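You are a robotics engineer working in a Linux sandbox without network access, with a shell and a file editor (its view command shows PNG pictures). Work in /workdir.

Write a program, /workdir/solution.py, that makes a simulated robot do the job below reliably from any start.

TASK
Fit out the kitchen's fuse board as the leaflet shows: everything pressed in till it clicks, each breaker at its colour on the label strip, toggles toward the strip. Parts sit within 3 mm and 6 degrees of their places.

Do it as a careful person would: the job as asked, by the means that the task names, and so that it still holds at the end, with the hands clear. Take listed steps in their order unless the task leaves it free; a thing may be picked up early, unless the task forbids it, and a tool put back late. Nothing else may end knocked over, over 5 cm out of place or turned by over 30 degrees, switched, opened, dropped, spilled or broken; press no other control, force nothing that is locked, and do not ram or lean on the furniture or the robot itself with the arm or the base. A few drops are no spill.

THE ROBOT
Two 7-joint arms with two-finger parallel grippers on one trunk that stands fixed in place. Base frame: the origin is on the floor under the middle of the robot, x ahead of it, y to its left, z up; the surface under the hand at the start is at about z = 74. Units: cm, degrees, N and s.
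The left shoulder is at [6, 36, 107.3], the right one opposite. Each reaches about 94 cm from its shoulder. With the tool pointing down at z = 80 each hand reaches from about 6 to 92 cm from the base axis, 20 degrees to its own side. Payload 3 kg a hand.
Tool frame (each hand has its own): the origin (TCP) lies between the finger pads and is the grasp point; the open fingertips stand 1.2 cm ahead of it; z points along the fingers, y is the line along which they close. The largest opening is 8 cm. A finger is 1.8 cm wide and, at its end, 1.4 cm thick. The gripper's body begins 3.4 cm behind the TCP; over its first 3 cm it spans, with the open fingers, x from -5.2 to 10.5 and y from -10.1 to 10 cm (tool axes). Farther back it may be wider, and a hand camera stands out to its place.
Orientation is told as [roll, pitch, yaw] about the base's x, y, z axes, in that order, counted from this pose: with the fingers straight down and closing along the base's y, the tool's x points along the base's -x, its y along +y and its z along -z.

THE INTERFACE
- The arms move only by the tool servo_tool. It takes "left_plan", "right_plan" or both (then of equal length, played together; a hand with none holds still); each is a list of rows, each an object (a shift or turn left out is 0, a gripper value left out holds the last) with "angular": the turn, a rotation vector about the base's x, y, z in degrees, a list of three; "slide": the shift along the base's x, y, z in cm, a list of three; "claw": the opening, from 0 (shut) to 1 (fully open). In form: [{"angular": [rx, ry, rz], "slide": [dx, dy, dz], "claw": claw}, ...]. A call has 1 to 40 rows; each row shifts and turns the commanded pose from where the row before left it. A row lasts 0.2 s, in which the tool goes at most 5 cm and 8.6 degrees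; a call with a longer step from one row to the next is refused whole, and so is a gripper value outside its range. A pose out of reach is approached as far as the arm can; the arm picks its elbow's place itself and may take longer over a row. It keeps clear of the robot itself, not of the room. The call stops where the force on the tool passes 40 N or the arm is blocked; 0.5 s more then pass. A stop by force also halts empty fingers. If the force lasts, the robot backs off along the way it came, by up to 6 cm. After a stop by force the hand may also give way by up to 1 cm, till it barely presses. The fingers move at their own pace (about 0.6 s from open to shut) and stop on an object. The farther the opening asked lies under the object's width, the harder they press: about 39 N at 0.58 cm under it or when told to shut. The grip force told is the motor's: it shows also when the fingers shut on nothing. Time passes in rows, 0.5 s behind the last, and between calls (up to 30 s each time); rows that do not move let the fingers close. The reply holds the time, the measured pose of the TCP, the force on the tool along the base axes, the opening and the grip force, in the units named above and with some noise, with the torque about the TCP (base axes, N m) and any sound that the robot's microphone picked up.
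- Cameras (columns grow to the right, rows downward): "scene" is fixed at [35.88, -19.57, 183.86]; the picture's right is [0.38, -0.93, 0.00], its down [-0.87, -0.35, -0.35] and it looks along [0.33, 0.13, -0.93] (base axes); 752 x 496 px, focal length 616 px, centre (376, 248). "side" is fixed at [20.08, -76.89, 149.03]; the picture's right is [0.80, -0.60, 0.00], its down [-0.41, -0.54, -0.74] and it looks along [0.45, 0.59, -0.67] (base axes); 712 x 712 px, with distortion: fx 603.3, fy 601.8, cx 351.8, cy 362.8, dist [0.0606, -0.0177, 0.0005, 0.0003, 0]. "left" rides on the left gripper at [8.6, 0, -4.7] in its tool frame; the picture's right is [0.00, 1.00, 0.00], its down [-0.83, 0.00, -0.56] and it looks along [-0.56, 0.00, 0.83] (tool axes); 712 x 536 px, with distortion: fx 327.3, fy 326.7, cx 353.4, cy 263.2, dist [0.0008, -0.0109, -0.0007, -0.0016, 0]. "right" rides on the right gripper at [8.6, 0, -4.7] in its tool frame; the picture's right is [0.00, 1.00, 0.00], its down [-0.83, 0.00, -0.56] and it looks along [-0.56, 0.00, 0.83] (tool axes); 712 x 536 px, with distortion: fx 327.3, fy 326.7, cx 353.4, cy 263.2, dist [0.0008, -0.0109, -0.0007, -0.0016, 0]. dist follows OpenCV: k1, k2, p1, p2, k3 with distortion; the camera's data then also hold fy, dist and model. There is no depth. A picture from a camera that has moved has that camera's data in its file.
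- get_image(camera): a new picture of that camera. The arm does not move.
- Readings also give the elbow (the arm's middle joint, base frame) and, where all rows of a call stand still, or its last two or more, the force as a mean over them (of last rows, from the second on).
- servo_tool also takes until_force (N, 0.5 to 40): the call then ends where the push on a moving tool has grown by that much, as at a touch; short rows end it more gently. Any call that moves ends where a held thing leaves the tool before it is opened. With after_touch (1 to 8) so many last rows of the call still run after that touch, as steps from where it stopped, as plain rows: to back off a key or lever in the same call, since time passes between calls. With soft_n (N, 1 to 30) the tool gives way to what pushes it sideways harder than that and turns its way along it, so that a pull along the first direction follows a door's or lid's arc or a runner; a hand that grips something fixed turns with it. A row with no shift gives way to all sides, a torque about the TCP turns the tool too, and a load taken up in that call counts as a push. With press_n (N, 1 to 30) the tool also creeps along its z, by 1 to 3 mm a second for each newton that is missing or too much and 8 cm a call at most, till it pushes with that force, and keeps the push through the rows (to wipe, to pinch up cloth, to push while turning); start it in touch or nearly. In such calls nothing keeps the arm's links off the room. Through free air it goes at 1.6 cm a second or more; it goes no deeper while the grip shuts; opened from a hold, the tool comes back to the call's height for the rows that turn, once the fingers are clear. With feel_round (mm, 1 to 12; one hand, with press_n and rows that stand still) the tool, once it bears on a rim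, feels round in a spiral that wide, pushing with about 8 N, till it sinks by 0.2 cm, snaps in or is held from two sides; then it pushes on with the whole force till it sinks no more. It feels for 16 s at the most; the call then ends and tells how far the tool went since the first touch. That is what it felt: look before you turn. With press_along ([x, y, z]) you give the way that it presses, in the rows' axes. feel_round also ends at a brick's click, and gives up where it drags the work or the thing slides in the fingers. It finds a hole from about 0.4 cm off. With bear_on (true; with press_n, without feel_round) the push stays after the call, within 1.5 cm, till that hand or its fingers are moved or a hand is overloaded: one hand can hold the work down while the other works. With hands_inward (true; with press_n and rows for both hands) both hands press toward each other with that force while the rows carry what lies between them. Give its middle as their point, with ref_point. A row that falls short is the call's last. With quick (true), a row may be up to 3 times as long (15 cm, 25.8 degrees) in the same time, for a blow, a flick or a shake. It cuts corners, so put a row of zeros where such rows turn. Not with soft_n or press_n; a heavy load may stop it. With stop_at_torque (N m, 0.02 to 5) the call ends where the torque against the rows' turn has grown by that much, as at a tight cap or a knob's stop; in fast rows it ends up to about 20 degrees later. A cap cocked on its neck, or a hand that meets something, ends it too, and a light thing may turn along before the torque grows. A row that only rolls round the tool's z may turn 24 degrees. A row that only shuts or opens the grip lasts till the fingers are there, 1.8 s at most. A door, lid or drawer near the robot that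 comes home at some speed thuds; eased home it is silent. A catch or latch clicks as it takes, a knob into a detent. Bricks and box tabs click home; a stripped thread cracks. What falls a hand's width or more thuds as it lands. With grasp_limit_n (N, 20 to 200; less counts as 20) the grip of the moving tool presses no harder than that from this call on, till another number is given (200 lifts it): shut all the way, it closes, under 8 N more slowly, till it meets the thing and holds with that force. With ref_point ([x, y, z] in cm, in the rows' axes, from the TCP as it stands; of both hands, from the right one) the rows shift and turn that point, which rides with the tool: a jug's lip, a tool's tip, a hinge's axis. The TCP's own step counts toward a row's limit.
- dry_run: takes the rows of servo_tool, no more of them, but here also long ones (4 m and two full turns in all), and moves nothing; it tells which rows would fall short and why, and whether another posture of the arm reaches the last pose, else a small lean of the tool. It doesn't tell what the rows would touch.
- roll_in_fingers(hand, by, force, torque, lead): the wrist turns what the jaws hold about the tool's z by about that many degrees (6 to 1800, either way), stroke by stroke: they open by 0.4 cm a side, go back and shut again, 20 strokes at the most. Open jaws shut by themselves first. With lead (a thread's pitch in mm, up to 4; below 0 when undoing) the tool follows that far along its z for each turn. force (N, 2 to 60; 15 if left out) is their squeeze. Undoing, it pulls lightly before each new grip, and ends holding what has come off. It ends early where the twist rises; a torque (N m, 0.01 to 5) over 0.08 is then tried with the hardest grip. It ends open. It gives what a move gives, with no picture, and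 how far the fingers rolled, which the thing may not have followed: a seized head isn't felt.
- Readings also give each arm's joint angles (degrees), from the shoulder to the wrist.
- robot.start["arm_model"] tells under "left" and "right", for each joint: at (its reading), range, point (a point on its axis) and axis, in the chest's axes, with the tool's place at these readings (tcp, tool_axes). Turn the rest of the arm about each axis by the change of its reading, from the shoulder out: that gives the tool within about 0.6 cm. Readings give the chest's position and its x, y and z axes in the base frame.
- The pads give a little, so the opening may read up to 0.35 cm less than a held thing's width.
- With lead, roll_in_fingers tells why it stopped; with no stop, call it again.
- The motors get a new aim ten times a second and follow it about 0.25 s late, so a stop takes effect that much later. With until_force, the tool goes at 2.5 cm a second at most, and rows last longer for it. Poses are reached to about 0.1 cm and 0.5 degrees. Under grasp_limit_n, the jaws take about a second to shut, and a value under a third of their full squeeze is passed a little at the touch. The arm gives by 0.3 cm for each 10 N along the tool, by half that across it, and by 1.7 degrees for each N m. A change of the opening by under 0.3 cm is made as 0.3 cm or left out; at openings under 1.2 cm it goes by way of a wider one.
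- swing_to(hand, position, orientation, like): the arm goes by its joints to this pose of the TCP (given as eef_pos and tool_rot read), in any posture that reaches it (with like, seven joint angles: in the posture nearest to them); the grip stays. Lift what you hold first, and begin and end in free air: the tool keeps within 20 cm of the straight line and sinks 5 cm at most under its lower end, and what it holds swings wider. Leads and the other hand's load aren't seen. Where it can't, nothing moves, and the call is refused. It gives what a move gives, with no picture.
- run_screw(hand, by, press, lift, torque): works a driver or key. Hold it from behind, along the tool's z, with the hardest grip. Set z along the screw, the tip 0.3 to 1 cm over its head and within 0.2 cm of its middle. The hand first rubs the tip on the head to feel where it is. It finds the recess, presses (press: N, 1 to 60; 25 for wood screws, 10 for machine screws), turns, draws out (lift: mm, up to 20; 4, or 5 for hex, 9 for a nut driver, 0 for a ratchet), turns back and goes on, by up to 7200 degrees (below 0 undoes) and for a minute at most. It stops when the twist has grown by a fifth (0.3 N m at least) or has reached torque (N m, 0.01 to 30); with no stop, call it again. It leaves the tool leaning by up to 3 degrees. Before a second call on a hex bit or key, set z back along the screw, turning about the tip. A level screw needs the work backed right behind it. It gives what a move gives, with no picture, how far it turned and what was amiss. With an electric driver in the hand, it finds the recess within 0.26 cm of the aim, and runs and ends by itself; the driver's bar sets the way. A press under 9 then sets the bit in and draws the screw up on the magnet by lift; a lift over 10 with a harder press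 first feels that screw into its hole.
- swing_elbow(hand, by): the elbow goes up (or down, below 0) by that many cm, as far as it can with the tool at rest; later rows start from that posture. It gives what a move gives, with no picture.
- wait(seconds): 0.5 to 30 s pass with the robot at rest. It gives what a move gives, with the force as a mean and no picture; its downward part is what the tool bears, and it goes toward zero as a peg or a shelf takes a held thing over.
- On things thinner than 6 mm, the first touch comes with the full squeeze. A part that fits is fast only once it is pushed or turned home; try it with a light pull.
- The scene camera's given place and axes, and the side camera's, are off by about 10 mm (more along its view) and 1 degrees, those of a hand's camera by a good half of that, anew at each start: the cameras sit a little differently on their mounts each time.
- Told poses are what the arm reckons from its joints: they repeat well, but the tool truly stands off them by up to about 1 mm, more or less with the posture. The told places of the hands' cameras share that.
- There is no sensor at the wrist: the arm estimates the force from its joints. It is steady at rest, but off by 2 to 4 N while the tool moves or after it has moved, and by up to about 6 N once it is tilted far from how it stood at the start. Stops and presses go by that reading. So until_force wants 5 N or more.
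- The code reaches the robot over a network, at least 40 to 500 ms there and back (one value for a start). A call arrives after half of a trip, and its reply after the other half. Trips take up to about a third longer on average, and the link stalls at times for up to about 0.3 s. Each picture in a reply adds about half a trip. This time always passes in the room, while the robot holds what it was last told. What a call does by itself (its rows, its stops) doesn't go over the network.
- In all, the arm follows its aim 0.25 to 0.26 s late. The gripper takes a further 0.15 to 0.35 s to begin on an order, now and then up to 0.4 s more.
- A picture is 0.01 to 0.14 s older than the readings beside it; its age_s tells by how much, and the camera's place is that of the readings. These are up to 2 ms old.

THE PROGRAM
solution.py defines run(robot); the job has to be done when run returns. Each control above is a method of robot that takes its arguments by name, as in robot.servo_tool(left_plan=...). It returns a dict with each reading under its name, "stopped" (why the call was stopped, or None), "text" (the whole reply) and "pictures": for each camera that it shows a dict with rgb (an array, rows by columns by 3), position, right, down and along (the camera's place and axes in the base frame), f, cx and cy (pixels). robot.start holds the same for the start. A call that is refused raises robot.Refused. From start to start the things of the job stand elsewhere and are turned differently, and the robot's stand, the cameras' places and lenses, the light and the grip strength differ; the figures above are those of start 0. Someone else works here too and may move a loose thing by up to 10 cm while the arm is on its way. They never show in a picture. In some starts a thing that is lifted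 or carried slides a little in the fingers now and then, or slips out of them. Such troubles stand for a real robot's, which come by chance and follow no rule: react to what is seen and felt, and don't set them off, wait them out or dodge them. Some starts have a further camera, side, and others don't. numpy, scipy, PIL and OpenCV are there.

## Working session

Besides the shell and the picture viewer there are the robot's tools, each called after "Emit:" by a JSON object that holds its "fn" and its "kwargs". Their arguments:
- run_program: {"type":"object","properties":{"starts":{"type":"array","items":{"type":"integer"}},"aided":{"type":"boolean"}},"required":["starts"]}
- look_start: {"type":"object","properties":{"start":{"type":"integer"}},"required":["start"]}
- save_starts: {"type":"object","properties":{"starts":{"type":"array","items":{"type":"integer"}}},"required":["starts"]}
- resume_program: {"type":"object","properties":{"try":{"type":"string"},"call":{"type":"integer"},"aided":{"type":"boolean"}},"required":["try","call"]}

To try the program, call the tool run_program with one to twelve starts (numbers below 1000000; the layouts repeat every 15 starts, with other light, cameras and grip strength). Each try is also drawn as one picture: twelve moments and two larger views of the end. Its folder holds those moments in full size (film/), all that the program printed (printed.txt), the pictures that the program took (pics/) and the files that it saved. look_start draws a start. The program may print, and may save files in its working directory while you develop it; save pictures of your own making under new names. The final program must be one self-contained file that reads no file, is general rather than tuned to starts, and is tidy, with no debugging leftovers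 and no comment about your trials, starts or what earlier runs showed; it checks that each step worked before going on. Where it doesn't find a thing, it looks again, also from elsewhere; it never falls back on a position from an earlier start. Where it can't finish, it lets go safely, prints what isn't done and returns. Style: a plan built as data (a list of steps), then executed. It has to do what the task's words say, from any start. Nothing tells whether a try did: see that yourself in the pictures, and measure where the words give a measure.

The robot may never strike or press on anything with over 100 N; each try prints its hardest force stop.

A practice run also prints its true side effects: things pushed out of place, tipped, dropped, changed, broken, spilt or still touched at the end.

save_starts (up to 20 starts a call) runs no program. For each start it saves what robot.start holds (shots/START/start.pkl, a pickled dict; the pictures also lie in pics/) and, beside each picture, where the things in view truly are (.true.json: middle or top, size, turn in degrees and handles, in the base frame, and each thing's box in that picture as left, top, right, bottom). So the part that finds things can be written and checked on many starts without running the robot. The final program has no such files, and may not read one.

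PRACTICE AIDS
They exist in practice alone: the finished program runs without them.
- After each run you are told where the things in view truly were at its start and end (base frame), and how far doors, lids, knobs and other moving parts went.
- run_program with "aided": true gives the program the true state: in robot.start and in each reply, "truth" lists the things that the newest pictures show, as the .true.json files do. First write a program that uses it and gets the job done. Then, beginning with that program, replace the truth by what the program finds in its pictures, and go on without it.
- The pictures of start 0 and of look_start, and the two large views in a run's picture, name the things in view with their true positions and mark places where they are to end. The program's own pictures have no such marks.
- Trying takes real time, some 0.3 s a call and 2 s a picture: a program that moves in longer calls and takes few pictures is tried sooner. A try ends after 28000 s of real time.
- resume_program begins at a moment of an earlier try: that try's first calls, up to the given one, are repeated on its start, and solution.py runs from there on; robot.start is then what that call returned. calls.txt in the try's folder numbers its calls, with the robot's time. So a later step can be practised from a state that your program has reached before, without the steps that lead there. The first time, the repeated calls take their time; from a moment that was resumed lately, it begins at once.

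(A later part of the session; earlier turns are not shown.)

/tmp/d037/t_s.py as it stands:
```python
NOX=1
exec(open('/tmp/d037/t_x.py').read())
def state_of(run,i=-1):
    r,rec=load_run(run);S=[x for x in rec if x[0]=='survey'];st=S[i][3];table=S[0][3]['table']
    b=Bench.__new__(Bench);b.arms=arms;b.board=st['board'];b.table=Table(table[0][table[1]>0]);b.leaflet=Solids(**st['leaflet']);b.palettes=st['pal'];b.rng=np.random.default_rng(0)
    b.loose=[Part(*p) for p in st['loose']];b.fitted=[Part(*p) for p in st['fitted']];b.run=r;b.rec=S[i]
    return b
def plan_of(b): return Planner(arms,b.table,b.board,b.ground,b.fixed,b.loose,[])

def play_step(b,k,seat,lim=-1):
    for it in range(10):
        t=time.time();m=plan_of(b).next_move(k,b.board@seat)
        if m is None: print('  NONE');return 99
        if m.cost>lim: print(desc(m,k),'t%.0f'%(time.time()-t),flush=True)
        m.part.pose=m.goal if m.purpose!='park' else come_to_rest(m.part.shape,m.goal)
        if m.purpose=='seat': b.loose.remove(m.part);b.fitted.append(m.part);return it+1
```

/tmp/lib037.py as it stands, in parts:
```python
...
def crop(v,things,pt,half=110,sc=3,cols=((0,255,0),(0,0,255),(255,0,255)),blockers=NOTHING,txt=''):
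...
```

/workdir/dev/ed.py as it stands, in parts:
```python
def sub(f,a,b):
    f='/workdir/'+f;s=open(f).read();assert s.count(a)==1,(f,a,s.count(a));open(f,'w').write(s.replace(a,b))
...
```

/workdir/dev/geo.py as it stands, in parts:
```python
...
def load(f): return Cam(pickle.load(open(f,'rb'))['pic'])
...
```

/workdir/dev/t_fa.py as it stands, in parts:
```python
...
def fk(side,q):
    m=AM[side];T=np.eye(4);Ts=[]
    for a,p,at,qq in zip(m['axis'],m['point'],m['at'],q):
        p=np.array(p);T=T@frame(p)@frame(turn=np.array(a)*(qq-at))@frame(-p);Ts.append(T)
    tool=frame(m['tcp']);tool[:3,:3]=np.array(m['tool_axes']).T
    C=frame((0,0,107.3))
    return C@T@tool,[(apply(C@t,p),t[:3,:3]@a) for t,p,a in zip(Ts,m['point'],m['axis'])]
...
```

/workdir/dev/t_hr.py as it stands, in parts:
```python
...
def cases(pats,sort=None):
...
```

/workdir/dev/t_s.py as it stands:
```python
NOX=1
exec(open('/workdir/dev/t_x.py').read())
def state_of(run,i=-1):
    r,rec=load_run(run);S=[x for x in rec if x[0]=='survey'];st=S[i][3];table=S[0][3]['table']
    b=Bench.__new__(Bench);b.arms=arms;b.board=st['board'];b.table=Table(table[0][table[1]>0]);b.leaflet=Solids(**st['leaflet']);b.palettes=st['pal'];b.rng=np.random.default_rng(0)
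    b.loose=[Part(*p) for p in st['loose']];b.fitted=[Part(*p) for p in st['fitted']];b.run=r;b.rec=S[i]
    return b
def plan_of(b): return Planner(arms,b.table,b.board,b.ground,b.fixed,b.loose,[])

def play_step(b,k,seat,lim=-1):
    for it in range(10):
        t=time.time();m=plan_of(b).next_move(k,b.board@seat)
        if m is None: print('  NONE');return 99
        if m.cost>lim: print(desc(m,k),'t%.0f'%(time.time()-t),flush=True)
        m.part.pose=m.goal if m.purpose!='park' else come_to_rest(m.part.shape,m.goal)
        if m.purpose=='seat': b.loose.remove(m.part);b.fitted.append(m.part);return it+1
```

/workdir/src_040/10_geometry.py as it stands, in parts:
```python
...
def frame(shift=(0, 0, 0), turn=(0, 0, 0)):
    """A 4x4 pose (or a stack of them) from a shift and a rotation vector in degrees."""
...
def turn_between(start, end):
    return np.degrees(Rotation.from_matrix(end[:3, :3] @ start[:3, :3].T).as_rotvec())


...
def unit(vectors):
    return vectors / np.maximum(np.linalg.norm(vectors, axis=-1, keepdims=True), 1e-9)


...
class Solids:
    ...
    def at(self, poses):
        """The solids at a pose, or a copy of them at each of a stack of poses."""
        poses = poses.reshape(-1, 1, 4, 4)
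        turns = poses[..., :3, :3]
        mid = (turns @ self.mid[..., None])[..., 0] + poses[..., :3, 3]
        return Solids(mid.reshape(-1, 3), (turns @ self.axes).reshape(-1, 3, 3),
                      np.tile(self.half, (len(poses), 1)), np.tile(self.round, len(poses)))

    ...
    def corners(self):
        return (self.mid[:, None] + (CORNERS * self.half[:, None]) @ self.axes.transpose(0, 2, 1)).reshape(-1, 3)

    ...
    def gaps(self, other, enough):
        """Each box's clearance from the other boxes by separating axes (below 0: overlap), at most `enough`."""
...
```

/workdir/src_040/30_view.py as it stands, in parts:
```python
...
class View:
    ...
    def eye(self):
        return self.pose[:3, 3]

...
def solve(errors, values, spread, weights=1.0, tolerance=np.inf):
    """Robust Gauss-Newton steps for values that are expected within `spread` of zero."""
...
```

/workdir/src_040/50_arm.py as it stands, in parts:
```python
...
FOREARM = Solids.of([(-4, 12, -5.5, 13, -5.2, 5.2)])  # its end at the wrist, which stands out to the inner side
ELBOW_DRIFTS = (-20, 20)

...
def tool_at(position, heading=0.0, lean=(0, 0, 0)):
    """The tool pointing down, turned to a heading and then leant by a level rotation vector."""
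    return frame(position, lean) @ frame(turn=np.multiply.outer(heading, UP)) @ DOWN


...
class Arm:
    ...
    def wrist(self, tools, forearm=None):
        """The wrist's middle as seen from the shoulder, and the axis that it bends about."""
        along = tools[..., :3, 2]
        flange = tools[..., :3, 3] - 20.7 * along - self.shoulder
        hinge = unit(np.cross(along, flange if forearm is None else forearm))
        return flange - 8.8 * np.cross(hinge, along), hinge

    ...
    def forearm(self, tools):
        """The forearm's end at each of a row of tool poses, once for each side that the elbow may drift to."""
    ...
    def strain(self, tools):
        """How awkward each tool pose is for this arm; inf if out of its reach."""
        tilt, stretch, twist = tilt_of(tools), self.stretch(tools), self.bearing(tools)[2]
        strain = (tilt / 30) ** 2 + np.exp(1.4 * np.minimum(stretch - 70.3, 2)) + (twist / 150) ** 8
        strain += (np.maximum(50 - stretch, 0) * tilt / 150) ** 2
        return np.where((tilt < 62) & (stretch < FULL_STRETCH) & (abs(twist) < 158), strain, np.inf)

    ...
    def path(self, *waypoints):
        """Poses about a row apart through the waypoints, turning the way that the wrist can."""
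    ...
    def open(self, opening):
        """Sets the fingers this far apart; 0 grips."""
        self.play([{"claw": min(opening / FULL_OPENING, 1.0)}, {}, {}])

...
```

```bash
cd /workdir; ls runs/041_start1214 runs/041_start1214/pics | tail -20; cat dev/t_fa.py; python3 - <<'E'
import pickle
s=pickle.load(open('/workdir/shots/0/start.pkl','rb'))
print(s['arm_model']['right'])
E
```

```text
runs/041_start1214:
calls.txt
film
film.png
pics
printed.txt
solution.py

runs/041_start1214/pics:
190_scene.json
190_scene.png
191_side.json
191_side.png
192_right.json
192_right.png
exec(open('/workdir/dev/t_s.py').read())
AM=pickle.load(open('/workdir/shots/113/start.pkl','rb'))['arm_model']
def fk(side,q):
    m=AM[side];T=np.eye(4);Ts=[]
    for a,p,at,qq in zip(m['axis'],m['point'],m['at'],q):
        p=np.array(p);T=T@frame(p)@frame(turn=np.array(a)*(qq-at))@frame(-p);Ts.append(T)
    tool=frame(m['tcp']);tool[:3,:3]=np.array(m['tool_axes']).T
    C=frame((0,0,107.3))
    return C@T@tool,[(apply(C@t,p),t[:3,:3]@a) for t,p,a in zip(Ts,m['point'],m['axis'])]
def ik(side,q,goal):
    q=np.array(q,float)
    for _ in range(60):
        T=fk(side,q)[0];e=np.r_[goal[:3,3]-T[:3,3],turn_between(T,goal)]
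        J=np.array([np.r_[(t:=fk(side,q+d*.01)[0])[:3,3]-T[:3,3],turn_between(T,t)]/.01 for d in np.eye(7)]).T
        q+=np.linalg.pinv(J)@(e*min(1,1/np.abs(e).max()))
    return q
def tp(p,r): 
    T=frame(p);T[:3,:3]=Rotation.from_euler('xyz',r,degrees=True).as_matrix()@np.diag([-1.,1,-1]);return T
if 'NOF' not in globals():
  for run,side,q,T in [('034_start110','right',[-17.4,66.7,15.2,58.5,-31.1,22.8,-158.3],tp([92.59,-47.76,76.1],[-.1,35.2,168.1])),
                     ('028_start95','right',[-13.0,65.2,7.9,59.9,-22.8,21.5,-159.5],tp([92.55,-47.84,76.0],[-.1,35.1,166.8])),
                     ('028_start99','left',[10,65,0,59,0,21.5,-159.5],tp([91.77,20.18,76.22],[.2,35.3,-164.2])),
                     ('037_start113','right',[-13.0,65.2,7.9,59.9,-22.8,21.5,-159.5],tp([93.75,-43.06,77.25],[-.1,40.8,162.4]))]:
    q=ik(side,q,T);_,J=fk(side,q);print(run,q)
    w,z,y=J[4][0],J[4][1],J[5][1]
    if z@(w-J[3][0])<0: z=-z
    L=frame(w);L[:3,:3]=np.c_[np.cross(y,z),y,z]
    b=state_of(run,0);arm=arms[side=='left'];fa=arm.forearm(T[None]);print(' wrist',w,'model',arm.shoulder+arm.wrist(T)[0],'z',z,'y',y,'model axes',fa.axes[0].T.round(2).tolist())
    for p in b.loose:
        g=fa.gaps(p.solids,6)[0]
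        if g<3:
            c=p.solids.corners();c=c[c[:,2]>c[:,2].max()-.8];loc=apply(np.linalg.inv(L),c);k=np.argsort(abs(loc[:,0]))[:3]
            print('  ',p.kind,p.centre,'gap %.2f'%g,loc[k].round(1).tolist())
{'at': [10.61, 10.05, 4.5, 112.97, -0.96, 56.99, 15.58], 'range': [[-164.0, 164.0], [-99.0, 99.0], [-164.0, 164.0], [6.0, 174.0], [-164.0, 164.0], [-33.0, 179.0], [-209.0, 119.0]], 'point': [[6.0, -36.0, 0.0], [6.0, -36.0, 0.0], [11.42, -34.98, 31.12], [19.26, -32.86, 29.68], [54.65, -23.15, 15.69], [54.65, -23.15, 15.69], [63.14, -20.79, 4.99]], 'axis': [[0.0, 0.0, 1.0], [-0.1841, 0.9829, 0.0], [0.1715, 0.0321, 0.9847], [-0.2594, 0.9657, 0.0137], [0.8081, 0.2248, -0.5445], [-0.2683, 0.9634, -0.0004], [0.0005, -0.0003, -1.0]], 'slides': [False, False, False, False, False, False, False], 'tcp': [63.14, -20.8, -5.01], 'tool_axes': [[-1.0, 0.0003, -0.0005], [0.0003, 1.0, -0.0003], [0.0005, -0.0003, -1.0]]}
```

View /workdir/runs/041_start1214/film.png

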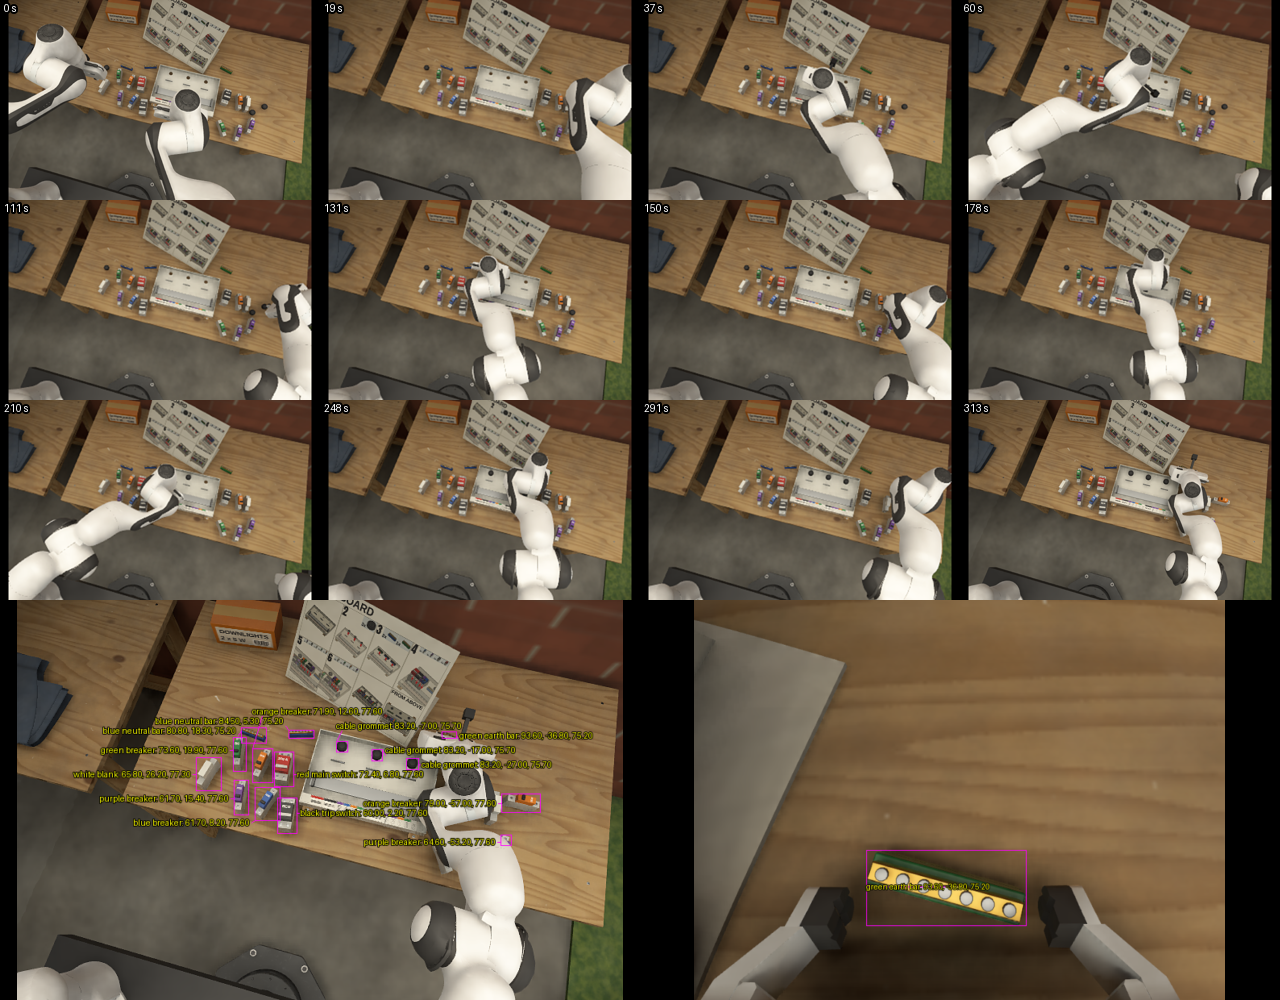

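```bash
cd /workdir; cat > dev/t_fa3.py <<'E'
NOF=1
exec(open('/workdir/dev/t_fa.py').read())
q=[-10.8, 78.7, 12.1, 53.7, -46.2, 4.3, -147.4];T,J=fk('right',q);print(T)
w,z,y=J[4][0],J[4][1],J[5][1];print('wrist',w,'z',z,'y',y)
arm=arms[0];fa=arm.forearm(T[None]);print(arm.shoulder+arm.wrist(T)[0]);print(fa.mid,fa.axes.transpose(0,2,1));print(fa.corners()[:,2].reshape(2,8).min(1))
L=frame(w);L[:3,:3]=np.c_[np.cross(y,z),y,z];print(L)
b=state_of('029_start104',0)
print(fa.gaps(b.fixed,5),fa.gaps(b.ground,5))
for p in b.loose: print(p.kind,p.centre,fa.gaps(p.solids,9))
E
OMP_NUM_THREADS=1 python3 dev/t_fa3.py; python3 -c "
from PIL import Image
a=Image.open('/workdir/runs/041_start1214/pics/191_side.png');b=Image.open('/workdir/runs/041_start1214/pics/190_scene.png')
c=Image.new('RGB',(1500,760));c.paste(a,(0,0));c.paste(b.crop((400,100,700,400)).resize((760,760),Image.LANCZOS),(720,0));c.save('/workdir/v/a.png')"
```

```text
[[  0.704  -0.018   0.71   92.542]
 [ -0.014  -1.     -0.011 -36.957]
 [  0.71   -0.002  -0.704  77.053]
 [  0.      0.      0.      1.   ]]
wrist [ 72.542 -41.374  86.344] z [ 0.754  0.028 -0.657] y [-0.364  0.85  -0.381]
[ 71.644 -36.718  85.367]
[[ 76.955 -27.737  96.257]
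 [ 71.524 -44.674  91.049]] [[[-0.704 -0.052  0.708]
  [ 0.699  0.123  0.704]
  [ 0.123 -0.991  0.05 ]]

 [[-0.703  0.069  0.708]
  [-0.697  0.132 -0.705]
  [ 0.142  0.989  0.045]]]
[83.817 78.631]
[[ -0.547  -0.364   0.754  72.542]
 [ -0.526   0.85    0.028 -41.374]
 [ -0.651  -0.381  -0.657  86.344]
 [  0.      0.      0.      1.   ]]
[5.    4.929] [5.    4.631]
green bar [ 93.567 -36.78   75.25 ] [9. 9.]
blue bar [84.434  5.236 75.25 ] [9. 9.]
blue bar [80.688 18.279 75.25 ] [9. 9.]
red module [72.368  6.734 77.635] [9. 9.]
purple module [ 64.56  -53.161  77.635] [9.    3.815]
blue module [61.685  8.134 77.635] [9. 9.]
orange module [71.854 12.603 77.635] [9. 9.]
green module [73.575 19.884 77.635] [9. 9.]
purple module [61.687 15.405 77.635] [9. 9.]
purple module [ 59.211 -47.693  77.635] [9.    4.702]
orange module [ 75.848 -45.743  77.635] [9.    0.828]
green module [ 59.563 -39.343  77.635] [9.    5.555]
grommet [77.485 29.293 74.825] [9. 9.]
grommet [ 72.561 -54.257  74.825] [9.    3.936]
grommet [ 77.377 -60.125  74.825] [9.    8.268]
black module [59.995  2.19  77.635] [9. 9.]
black module [ 76.659 -38.632  77.635] [3.9   1.018]
white module [ 75.816 -49.885  77.3  ] [9.    1.129]
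white module [65.742 26.198 77.3  ] [9. 9.]
```

View /workdir/v/a.png

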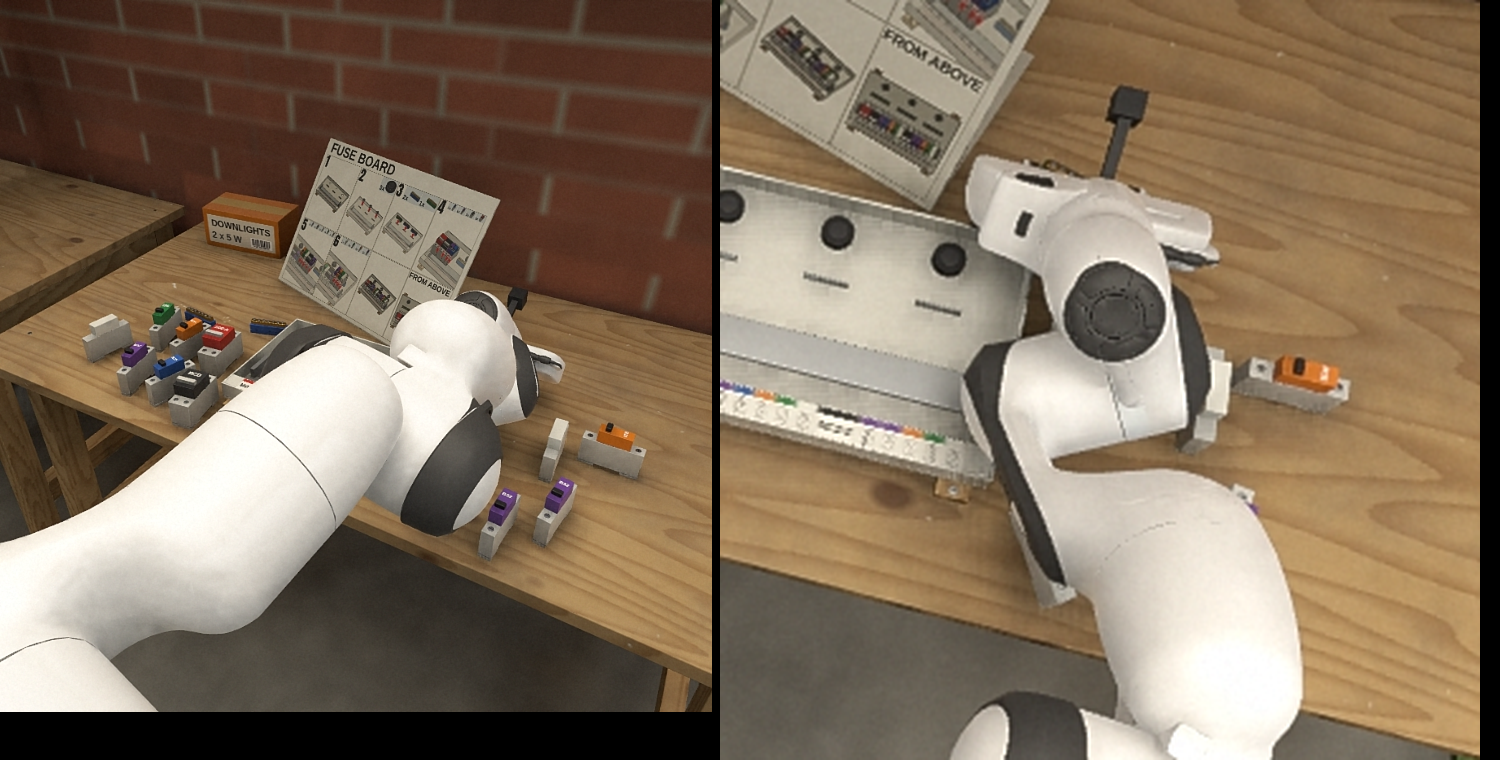

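```bash
cd /workdir; cat dev/t_slips.py; OMP_NUM_THREADS=1 python3 dev/t_slips.py 02 03 2>&1 | cut -c1-220 | tail -120
```

```text
import glob,re,sys
for f in sorted(f for a in sys.argv[1:] for f in glob.glob('/workdir/runs/%s*/log.txt'%a)):
    L=open(f).read().split('\n');n=sum(l.startswith('MOVE') for l in L);print(f[14:-8],n,'moves')
    for i,l in enumerate(L):
        if 'left the tool' in l:
            mv=next(x for x in L[i::-1] if x.startswith('MOVE'));m=re.search(r': (\w+) ([\w ]+?) \[\s*([-\d.]+)\s+([-\d.]+).*w([\d.]+)/',mv)
            nx=next((x for x in L[i:] if x.startswith(('parts','MOVE'))),'');ins=[x for x in L[i:L.index(nx,i)] if 'INSPECT' in x and 'None' not in x.split('->')[1][:6]]
            print('   ',m.group(2),'w'+m.group(5),'from',m.group(3),m.group(4),'row',re.search(r'row (\d+)',l[l.index('stopped'):]).group(1),'of',re.search(r' n(\d+)',l).group(1),'at',re.search(r'\[[^]]*\]',l).group(0),'thud'*('thud' in l),'->',re.sub(r'\s+',' ',ins[-1].split('->')[1].split('q0')[0]) if ins else re.search(r'missing \[[^]]*\]',nx+'missing []').group(0))
    black module w4.5 from 76.04 -46.35 row 5 of 12 at [75.48, -43.13, 90.33]  ->  [ 76.2 -46.48 77.64] up[-0. -0. 1.] 
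025_start76 12 moves
    blue bar w7.0 from 59.48 -16.56 row 7 of 10 at [69.31, -16.83, 85.06]  ->  [ 55.59 -17.72 74.69] up[-1. 0. 0.] 
025_start77 36 moves
    purple module w4.5 from 62.29 -48.07 row 10 of 10 at [62.68, -48.28, 90.71] thud ->  [ 65.61 -50.27 74.85] up[0. 1. 0.] 
025_start78 35 moves
025_start79 28 moves
025_start80 48 moves
    blue bar w7.0 from 83.8 21.33 row 17 of 17 at [59.47, -13.51, 85.09] thud ->  [ 57.4 -14.13 74.69] up[-1. -0. -0.] 
    green module w4.5 from 70.05 -67.5 row 6 of 29 at [70.07, -64.98, 90.94]  ->  [ 73.38 -40.32 74.85] up[ 0. 1. -0.] 
    green module w4.5 from 72.97 -70.46 row 19 of 31 at [72.11, -47.22, 91.15] thud ->  [ 73.37 -40.34 74.85] up[ 0. 1. -0.] 
025_start81 57 moves
    grommet w3.0 from 59.56 -13.53 row 26 of 31 at [79.63, -8.16, 85.78]  ->  [ 66.74 -67.14 74.83] up[ 0. -0. 1.] 
    black module w4.5 from 61.01 -61.63 row 4 of 14 at [61.13, -60.87, 88.96]  ->  [70.07 4.57 77.3 ] up[-0. 0. 1.] 
    black module w4.5 from 68.5 -67.56 row 4 of 18 at [68.41, -66.64, 88.95]  -> missing []
025_start82 39 moves
    red module w4.5 from 75.64 6.53 row 6 of 8 at [72.69, -1.86, 89.1]  ->  [74.6 3.04 77.63] up[-0. 0. 1.] 
    purple module w4.5 from 59.21 11.54 row 4 of 9 at [59.35, 11.24, 90.76]  ->  [59.94 11.31 77.64] up[-0. 0. 1.] 
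    white module w4.5 from 74.92 -55.5 row 16 of 16 at [71.62, -18.68, 91.02] thud -> missing ['white module']
    green module w4.5 from 67.06 9.01 row 4 of 16 at [66.98, 8.76, 89.21]  ->  [68.79 12.12 74.85] up[ 0. -1. 0.] 
025_start83 38 moves
    blue bar w7.0 from 83.31 23.58 row 5 of 17 at [80.38, 18.94, 85.21]  ->  [83.31 23.5 75.25] up[0. 0. 1.] 
    blue bar w7.0 from 59.49 -13.44 row 7 of 9 at [70.12, -15.39, 85.06] thud -> missing ['blue bar']
    orange module w4.5 from 67.11 8.85 row 4 of 16 at [67.28, 8.63, 90.6]  ->  [72.82 7.78 74.85] up[-0. 1. 0.] 
026_start84 29 moves
    orange module w4.5 from 77.85 12.35 row 11 of 19 at [75.66, 28.22, 84.5]  ->  [79.79 25.91 74.85] up[-0. 1. 0.] q1.06 []
    orange module w4.5 from 61.98 12.01 row 4 of 17 at [62.07, 11.95, 89.9]  ->  [63.5 10.33 77.64] up[-0. 0. 1.] 
026_start85 9 moves
    blue bar w7.0 from 60.49 -7.5 row 4 of 9 at [65.21, -10.07, 81.55] thud -> missing ['blue bar']
026_start86 29 moves
    orange module w4.5 from 74.77 -47.39 row 7 of 15 at [74.04, -40.09, 91.12] thud ->  [ 81.57 -45.39 74.85] up[ 0. -1. 0.] q1.01 [('orange breaker', [81.6, -45.4, 74.9], 90)]
026_start87 31 moves
    grommet w3.0 from 59.52 -8.96 row 2 of 2 at [83.24, -26.88, 82.12]  ->  [ 83.23 -26.92 75.78] up[0.01 0.01 1. ] q1.15 [('cable grommet', [83.2, -27.0, 75.8], 0)]
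    green module w4.5 from 67.02 9.04 row 5 of 17 at [67.32, 6.26, 91.0]  ->  [63.68 5.35 74.85] up[0. 1. 0.] 
026_start88 26 moves
026_start89 9 moves
027_start85 27 moves
    black module w4.5 from 73.39 -40.57 row 10 of 10 at [71.55, -21.19, 90.39]  ->  [ 73.73 -22.57 79.62] up[-0.11 -0.03 0.99] 
    green module w4.5 from 65. 12.01 row 4 of 17 at [64.93, 11.77, 90.5]  ->  [65.14 11.96 77.64] up[-0. 0. 1.] q1.00 [('green breaker', [65.2, 11.9, 77.6], 0)]
027_start89 28 moves
027_start90 26 moves
027_start91 26 moves
027_start92 27 moves
027_start93 45 moves
    grommet w3.0 from 71.63 -59.07 row 16 of 16 at [83.14, -6.91, 78.51]  ->  [83.25 -6.97 75.63] up[-0. -0. 1.] q1.13 [('cable grommet', [83.2, -7.0, 75.8], 0)]
    grommet w3.0 from 68.51 9. row 9 of 15 at [76.04, -9.38, 82.79]  ->  [74.38 -4.68 76.74] up[-0.1 -0.27 -0.96] q1.29 [('cable grommet', [74.4, -4.7, 76.8], 160)]
    green bar w7.0 from 85.2 -40.6 row 4 of 28 at [84.94, -40.95, 84.75]  ->  [ 86.17 -39.88 74.69] up[ 1. 0. -0.] q1.13 [('green earth bar', [86.2, -39.9, 74.7], 90)]
    blue module w4.5 from 63.01 20.91 row 6 of 15 at [64.46, 15.13, 91.15] thud ->  [58.63 19.5 77.63] up[-0. -0. 1.] 
    purple module w4.5 from 62.58 -45.72 row 6 of 12 at [64.99, -40.22, 91.08] thud ->  [ 61.52 -48.45 74.85] up[0. 1. 0.] q1.06 [('purple breaker', [61.5, -48.5, 74.9], 90)]
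    purple module w4.5 from 61.52 -48.45 row 5 of 29 at [62.99, -50.37, 83.99]  ->  [ 62.26 -51.47 74.85] up[-0. 1. 0.] q1.01 [('purple breaker', [62.2, -51.5, 74.9], 90)]
028_start94 31 moves
    grommet w3.0 from 72.85 -61.96 row 15 of 20 at [80.22, -22.98, 85.7]  ->  [ 80.47 -28.13 76.38] up[ 0. 0. -1.] q1.09 [('cable grommet', [80.5, -28.1, 76.3], 180)]
028_start95 28 moves
028_start96 26 moves
028_start97 27 moves
    purple module w4.5 from 59.2 11.54 row 4 of 13 at [59.14, 11.36, 90.58]  ->  [59.11 11.9 77.63] up[-0. -0. 1.] 
    purple module w4.5 from 64.3 -53.8 row 9 of 14 at [68.17, -38.84, 91.12] thud ->  [ 70.82 -43.69 77.63] up[-0. 0. 1.] 
028_start98 35 moves
    grommet w3.0 from 72.78 29.61 row 6 of 29 at [71.65, 26.55, 85.0]  ->  [72.72 29.43 74.83] up[ 0. -0. 1.] q1.70 [('cable grommet', [72.7, 29.4, 74.8], 0)]
    blue bar w7.0 from 83.42 23.59 row 6 of 17 at [78.67, 16.39, 84.88]  ->  [87.01 19.39 74.69] up[-1. -0. 0.] 
    orange module w4.5 from 76.5 -48.47 row 5 of 15 at [76.17, -45.8, 91.01]  ->  [ 71.86 -49.22 77.64] up[-0. 0. 1.] 
    purple module w4.5 from 61.75 15.66 row 6 of 17 at [62.95, 10.12, 91.0] thud ->  [63.66 18.69 74.85] up[ 0. -1. 0.] 
028_start99 29 moves
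    black module w4.5 from 77.99 -41.94 row 6 of 15 at [76.98, -36.84, 91.1]  ->  [ 78.49 -47.44 75.87] up[-0. 1. 0.02] 
029_start100 32 moves
    grommet w3.0 from 60.47 -7.55 row 11 of 12 at [82.02, -26.14, 82.06]  ->  [ 77.92 -22.8 76.37] up[-0. 0. 1.] q1.65 [('cable grommet', [77.9, -22.7, 76.3], 0)]
    purple module w4.5 from 62.83 -54.59 row 8 of 15 at [66.19, -43.05, 91.07] thud ->  [ 64.77 -47.87 77.64] up[-0. -0. 1.] 
    purple module w4.5 from 75.35 27.07 row 13 of 13 at [61.77, 14.68, 89.29]  ->  [61.57 14.74 77.64] up[-0. -0. 1.] 
    orange module w4.5 from 78.96 10.65 row 6 of 6 at [66.33, 8.7, 83.07]  ->  [68.77 11.53 74.85] up[ 0. -1. 0.] 
    green module w4.5 from 64.97 11.95 row 5 of 17 at [65.03, 10.65, 91.03]  ->  [64.35 9.31 74.85] up[-0. 1. 0.] 
029_start101 28 moves
    grommet w3.0 from 76.86 25.76 row 6 of 19 at [58.99, -11.93, 82.35]  ->  [ 55.18 -12.78 74.23] up[-0. 0.01 1. ] q1.42 [('cable grommet', [55.2, -12.8, 74.8], 180)]
    grommet w3.0 from 55.18 -12.78 row 26 of 26 at [83.21, -26.79, 82.0]  ->  [ 80.31 -24.03 76.38] up[ 0. -0. -1.] q1.18 [('cable grommet', [80.3, -24.0, 76.3], 180)]
029_start102 28 moves
    green bar w7.0 from 75.5 -64.46 row 6 of 21 at [76.05, -54.86, 85.07] thud ->  [ 71.95 -62.14 74.69] up[-1. -0. -0.] q1.04 [('green earth bar', [71.8, -62.3, 74.7], 90)]
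029_start103 24 moves
029_start104 29 moves
    blue bar w1.4 from 58.99 -16.5 row 12 of 12 at [78.53, -26.9, 81.43]  ->  [ 77.31 -26.24 76.8 ] up[0. 0. 1.] q1.07 [('blue neutral bar', [77.3, -26.3, 76.7], 0)]
    orange module w4.5 from 71.87 12.59 row 10 of 17 at [71.65, -4.6, 91.14] thud ->  [70.75 1.13 77.64] up[-0. 0. 1.] 
029_start105 26 moves
030_start101 7 moves
    grommet w3.0 from 60.81 -70.86 row 8 of 19 at [67.21, -58.27, 85.54] thud ->  [ 61.2 -63.02 74.95] up[ 0.07 0.01 -1. ] q1.27 [('cable grommet', [61.2, -63.0, 74.8], 180)]
    grommet w3.0 from 61.86 -69.67 row 18 of 18 at [83.18, -27.0, 85.54]  ->  [ 81.35 -30.49 76.37] up[ 0. -0. 1.] q1.46 [('cable grommet', [81.4, -30.6, 76.3], 0)]
031_start101 2 moves
033_start1200 3 moves
    orange module w4.5 from 73.15 -47.96 row 21 of 21 at [66.2, -71.88, 88.56] thud ->  [ 66.19 -71.46 77.63] up[ 0. -0. 1.] 
034_start106 30 moves
    orange module w4.5 from 74.68 -47.41 row 4 of 15 at [74.6, -47.66, 90.01]  ->  [ 74.85 -47.39 77.64] up[-0. 0. 1.] 
    orange module w4.5 from 74.85 -47.39 row 5 of 15 at [74.67, -45.79, 91.06]  ->  [ 79.93 -62.35 74.92] up[ 0.01 1. -0.01] 
    white module w4.5 from 74.06 -59.95 row 2 of 2 at [73.58, -59.2, 84.0]  ->  [ 73.63 -59.43 77.3 ] up[-0. 0. 1.] q1.16 []
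034_start107 27 moves
034_start108 31 moves
    purple module w4.5 from 61.5 15.82 row 4 of 18 at [61.54, 15.51, 90.52]  ->  [61.03 15.69 77.64] up[-0. -0. 1.] 
    green module w4.5 from 65. 11.98 row 8 of 17 at [66.98, -0.58, 91.01] thud ->  [77.75 3.52 76.88] up[-0.46 0.86 -0.23] 
034_start109 30 moves
    white module w4.5 from 73.22 -52.84 row 4 of 15 at [73.25, -53.13, 90.15]  ->  [ 70.14 -51.72 74.85] up[ 0. -1. -0.] 
034_start110 28 moves
034_start1204 28 moves
037_start111 29 moves
    purple module w4.5 from 64.27 -46.33 row 4 of 17 at [65.68, -45.32, 88.91]  ->  [ 64.34 -50.25 74.85] up[0. 1. 0.] 
    purple module w4.5 from 70. -50.93 row 7 of 12 at [71.46, -36.39, 86.14]  ->  [ 71.08 -40.98 77.64] up[-0. 0. 1.] q1.05 [('purple breaker', [71.0, -41.1, 77.6], 0)]
037_start112 25 moves
037_start113 29 moves
    blue bar w1.4 from 82.01 6.69 row 6 of 10 at [77.33, -0.68, 81.7]  ->  [ 74.2 -40.58 77.28] up[ 0.01 -0.03 1. ] 
037_start114 30 moves
    green bar w7.0 from 71.5 -22.96 row 4 of 24 at [72.31, -21.11, 80.25]  ->  [ 72.02 -22.02 77.55] up[0. 0. 1.] 
    blue bar w1.4 from 85.83 5.68 row 4 of 14 at [84.44, 4.1, 82.19]  ->  [85.13 5.74 75.25] up[0. 0. 1.] 
    orange module w4.5 from 77.9 12.5 row 5 of 7 at [72.61, 9.56, 82.33]  ->  [77.93 12.43 77.64] up[-0. 0. 1.] 
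037_start115 26 moves
037_start116 25 moves
039_start110 28 moves
039_start113 29 moves
    green module w4.5 from 69.74 8.34 row 4 of 16 at [70.81, 4.13, 84.89]  ->  [69.96 8.06 77.64] up[-0. 0. 1.] 
039_start99 37 moves
    black module w4.5 from 77.97 -41.91 row 5 of 16 at [77.96, -35.08, 86.29]  ->  [ 78.68 -41.26 77.64] up[-0. 0. 1.] 
    blue module w4.5 from 62.91 19.34 row 5 of 15 at [68.45, 12.93, 86.68]  ->  [62.77 29. 77.3 ] up[-0. 0. 1.] 
    orange module w4.5 from 61.42 -35.19 row 9 of 13 at [71.5, -21.99, 86.25]  ->  [62.77 28.98 77.3 ] up[-0. 0. 1.] 
    orange module w4.6 from 81.64 -27.65 row 18 of 21 at [72.28, -61.93, 78.54]  ->  [62.76 28.98 77.3 ] up[-0. 0. 1.] 
    orange module w4.5 from 77.86 12.38 row 4 of 13 at [76.59, 5.44, 83.05]  ->  [62.77 28.98 77.3 ] up[-0. 0. 1.] 
    purple module w4.5 from 60.98 -45.88 row 7 of 13 at [71.45, -37.41, 85.93]  ->  [62.77 28.99 77.3 ] up[-0. 0. 1.] 
```

```bash
cd /workdir; cat dev/t_x.py; cat dev/ed.py; python3 - <<'E'
import sys;sys.path.insert(0,'dev')
from ed import *
sub('50_arm','ELBOW_DRIFTS = (-20, 20)','ELBOW_DRIFTS = (-20, 0, 20)')
E
grep -n ELBOW_DRIFTS src/*.py; OMP_NUM_THREADS=1 python3 dev/t_fa3.py 2>&1 | tail -22
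```

```text
NOMAIN=1
exec(open('/workdir/dev/t_plan.py').read())
def why(pl,p,N=8):
    g=GRIPS[p.kind];T=g.at(p.pose,True);print(p.kind,p.centre,yaw_of(p.pose))
    for a in arms:
        st=a.stretch(T);tw=a.bearing(T)[2]
        ok=np.isfinite(g.costs)&np.isfinite(a.strain(T))&(abs(T[...,2,1])<.7)
        if not ok.any(): continue
        idx=np.argwhere(ok);h=hand_at(T[ok],g.openings[ok],np.broadcast_to(g.widths,ok.shape)[ok]);h=h.grown(np.tile(0.2*(FINGER_SIDES==0),ok.sum())[:,None]);fa=a.forearm(T[ok])
        G=lambda o:np.c_[h.gaps(o,3).reshape(ok.sum(),-1),fa.gaps(o,3)]
        gr,fx,al=G(pl.ground),G(pl.fixed),G(solids_of(q for q in pl.parts if q is not p))
        good=np.flatnonzero(gr.min(1)>=.08);print(a.side,ok.sum(),len(good))
        for k in good[np.argsort(-(np.minimum(fx.min(1),.5)+.1*np.minimum(al.min(1),.5))[good])][:N]:
            i,j=idx[k];print('  ',i,'w%.2f tilt %.0f st %.1f twist %.0f'%(g.widths[j],tilt_of(T[i,j]),st[i,j],tw[i,j]),g.tools[0,j,:3,3].round(1),'fixed %.1f (box %d) loose %.1f (box %d)'%(fx[k].min(),fx[k].argmin(),al[k].min(),al[k].argmin()))
if 'NOX' not in globals():
    parts=[Part(k,p) for k,p in F[44][0]];pl=planner(44,parts,[])
    why(pl,[q for q in parts if q.kind=='green bar'][0])
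    for q in parts:
        if q.kind=='blue bar': print(q.centre,pl.taking(q).min(),pl.taking(q,*parts).min())
def sub(f,a,b):
    f='/workdir/'+f;s=open(f).read();assert s.count(a)==1,(f,a,s.count(a));open(f,'w').write(s.replace(a,b))
def between(f,a,b,new):
    f='/workdir/'+f;s=open(f).read();assert s.count(a)==1,(f,a);i=s.index(a);j=s.index(b,i) if b else len(s);open(f,'w').write(s[:i]+new+s[j:])
src/50_arm.py:11:ELBOW_DRIFTS = (-20, 20)
src/50_arm.py:59:        aside, drifts = unit(np.cross(UP, line)), np.radians(ELBOW_DRIFTS)[:, None]
src/60_grasp.py:110:    hands, forearms = np.split(values, [len(values) // (len(HAND) + len(ELBOW_DRIFTS)) * len(HAND)])
src/60_grasp.py:111:    return hands.reshape(-1, len(HAND)).sum(1) + forearms.reshape(-1, len(ELBOW_DRIFTS)).mean(1)
 [ -0.651  -0.381  -0.657  86.344]
 [  0.      0.      0.      1.   ]]
[5.    4.929] [5.    4.631]
green bar [ 93.567 -36.78   75.25 ] [9. 9.]
blue bar [84.434  5.236 75.25 ] [9. 9.]
blue bar [80.688 18.279 75.25 ] [9. 9.]
red module [72.368  6.734 77.635] [9. 9.]
purple module [ 64.56  -53.161  77.635] [9.    3.815]
blue module [61.685  8.134 77.635] [9. 9.]
orange module [71.854 12.603 77.635] [9. 9.]
green module [73.575 19.884 77.635] [9. 9.]
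purple module [61.687 15.405 77.635] [9. 9.]
purple module [ 59.211 -47.693  77.635] [9.    4.702]
orange module [ 75.848 -45.743  77.635] [9.    0.828]
green module [ 59.563 -39.343  77.635] [9.    5.555]
grommet [77.485 29.293 74.825] [9. 9.]
grommet [ 72.561 -54.257  74.825] [9.    3.936]
grommet [ 77.377 -60.125  74.825] [9.    8.268]
black module [59.995  2.19  77.635] [9. 9.]
black module [ 76.659 -38.632  77.635] [3.9   1.018]
white module [ 75.816 -49.885  77.3  ] [9.    1.129]
white module [65.742 26.198 77.3  ] [9. 9.]Traceback (most recent call last):
  File "<stdin>", line 3, in <module>
  File "/workdir/dev/ed.py", line 2, in sub
    f='/workdir/'+f;s=open(f).read();assert s.count(a)==1,(f,a,s.count(a));open(f,'w').write(s.replace(a,b))
                      ~~~~^^^
FileNotFoundError: [Errno 2] No such file or directory: '/workdir/50_arm'
```

```bash
cd /workdir; cat > dev/t_fa4.py <<'E'
NOF=1
exec(open('/workdir/dev/t_fa.py').read())
def ik3(side,q,goal):
    q=np.array(q,float);free=[0,1,3,4,5,6]
    for _ in range(40):
        T=fk(side,q)[0];e=np.r_[goal[:3,3]-T[:3,3],turn_between(T,goal)]
        if abs(e).max()<.02: return q
        J=np.array([np.r_[(t:=fk(side,q+np.eye(7)[d]*.01)[0])[:3,3]-T[:3,3],turn_between(T,t)]/.01 for d in free]).T
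        dq=np.linalg.solve(J.T@J+1e-4*np.eye(6),J.T@e);q[free]+=dq*min(1,8/abs(dq).max())
    return None
arm=arms[0];rng=np.random.default_rng(0);cases=[]
while len(cases)<150:
    r=rng.uniform(78,92);az=rng.uniform(-15,15);tilt=rng.uniform(25,55);side=rng.uniform(-25,25)
    p=arm.shoulder+r*np.array([np.cos(np.radians(az)),np.sin(np.radians(az)),0]);p[2]=76
    lean=tilt*np.array([np.sin(np.radians(az+side)),-np.cos(np.radians(az+side)),0])
    T=tool_at(p,az+170,lean)
    if not np.isfinite(arm.strain(T[None]))[0]: continue
    for j3 in (-14,-7,0,7,14):
        q=ik3('right',[az,70,j3,60,0,20,-150],T)
        if q is None or abs(q[4])>100: continue
        _,J=fk('right',q);w,z,y=J[4][0],J[4][1],J[5][1]
        if z@(w-J[3][0])<0: z=-z
        cases.append((T,q,w,y,z))
pickle.dump(cases,open('/tmp/fa_cases.pk','wb'))
E
cat > dev/t_fa5.py <<'E'
NOF=1
exec(open('/workdir/dev/t_fa.py').read())
arm=arms[0];cases=pickle.load(open('/tmp/fa_cases.pk','rb'))
pts=np.array(list(itertools.product(np.linspace(-1,1,5),repeat=3)))
for D in [(-20,20),(-20,0,20),(-15,0,15),(-15,-5,5,15)]:
    ELBOW_DRIFTS=D;out=[]
    for T,q,w,y,z in cases:
        ac=unit(np.cross(y,w-arm.shoulder));L=frame(w);L[:3,:3]=np.c_[np.cross(y,ac),y,ac]
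        fa=arm.forearm(T[None])
        # orient like the model
        if L[:3,1]@np.array([0,1,0])<0: L[:3,1]*=-1
        if L[0,0]>0: L[:3,0]*=-1
        tr=FOREARM.at(L)
        # height maps: lowest z of each body on a grid
        g=np.stack(np.meshgrid(np.arange(-16,16.1,1),np.arange(-20,20.1,1)),-1).reshape(-1,2)+w[:2]
        def low(s):
            o=[]
            for m,A,h in zip(s.mid,s.axes,s.half):
                st=(np.c_[g,np.zeros(len(g))]-m)@A;al=A[2]+1e-9;mi,sp=-st/al,h/abs(al);n,f=(mi-sp).max(1),(mi+sp).min(1);o.append(np.where(n<f,n,200))
            return np.min(o,0)
        a,b=low(tr),low(fa);out.append(((a<81.3)&(b>81.3+.15)).sum());out[-1]=(out[-1],(a<81.3).sum(),(b<81.3).sum(),q[5],q[2])
    out=np.array(out);print(D,'missed cells mean %.1f max %d; true %.1f model %.1f'%(out[:,0].mean(),out[:,0].max(),out[:,1].mean(),out[:,2].mean()),'cases>10:',(out[:,0]>10).sum(),'of',len(out))
    print(out[np.argsort(-out[:,0])[:6]].round(0).tolist())
E
export OMP_NUM_THREADS=1; time python3 dev/t_fa4.py; python3 dev/t_fa5.py
```

```text
(-20, 20) missed cells mean 44.5 max 332; true 54.7 model 18.8 cases>10: 70 of 151
[[332.0, 332.0, 0.0, -20.0, 0.0], [331.0, 331.0, 4.0, -10.0, -7.0], [329.0, 329.0, 0.0, -29.0, 0.0], [319.0, 319.0, 0.0, -29.0, 7.0], [218.0, 221.0, 5.0, -4.0, 0.0], [208.0, 208.0, 0.0, -7.0, 7.0]]
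(-20, 0, 20) missed cells mean 39.2 max 332; true 54.7 model 27.2 cases>10: 65 of 151
[[332.0, 332.0, 0.0, -20.0, 0.0], [331.0, 331.0, 4.0, -10.0, -7.0], [329.0, 329.0, 0.0, -29.0, 0.0], [319.0, 319.0, 0.0, -29.0, 7.0], [218.0, 221.0, 5.0, -4.0, 0.0], [208.0, 208.0, 0.0, -7.0, 7.0]]
(-15, 0, 15) missed cells mean 38.5 max 332; true 54.7 model 28.7 cases>10: 64 of 151
[[332.0, 332.0, 0.0, -20.0, 0.0], [331.0, 331.0, 0.0, -10.0, -7.0], [329.0, 329.0, 0.0, -29.0, 0.0], [319.0, 319.0, 0.0, -29.0, 7.0], [221.0, 221.0, 0.0, -4.0, 0.0], [208.0, 208.0, 0.0, -7.0, 7.0]]
(-15, -5, 5, 15) missed cells mean 36.6 max 332; true 54.7 model 32.7 cases>10: 61 of 151
[[332.0, 332.0, 0.0, -20.0, 0.0], [331.0, 331.0, 0.0, -10.0, -7.0], [329.0, 329.0, 0.0, -29.0, 0.0], [319.0, 319.0, 0.0, -29.0, 7.0], [221.0, 221.0, 0.0, -4.0, 0.0], [208.0, 208.0, 0.0, -7.0, 7.0]]
real	0m11.663s
user	0m11.136s
sys	0m0.185s
```

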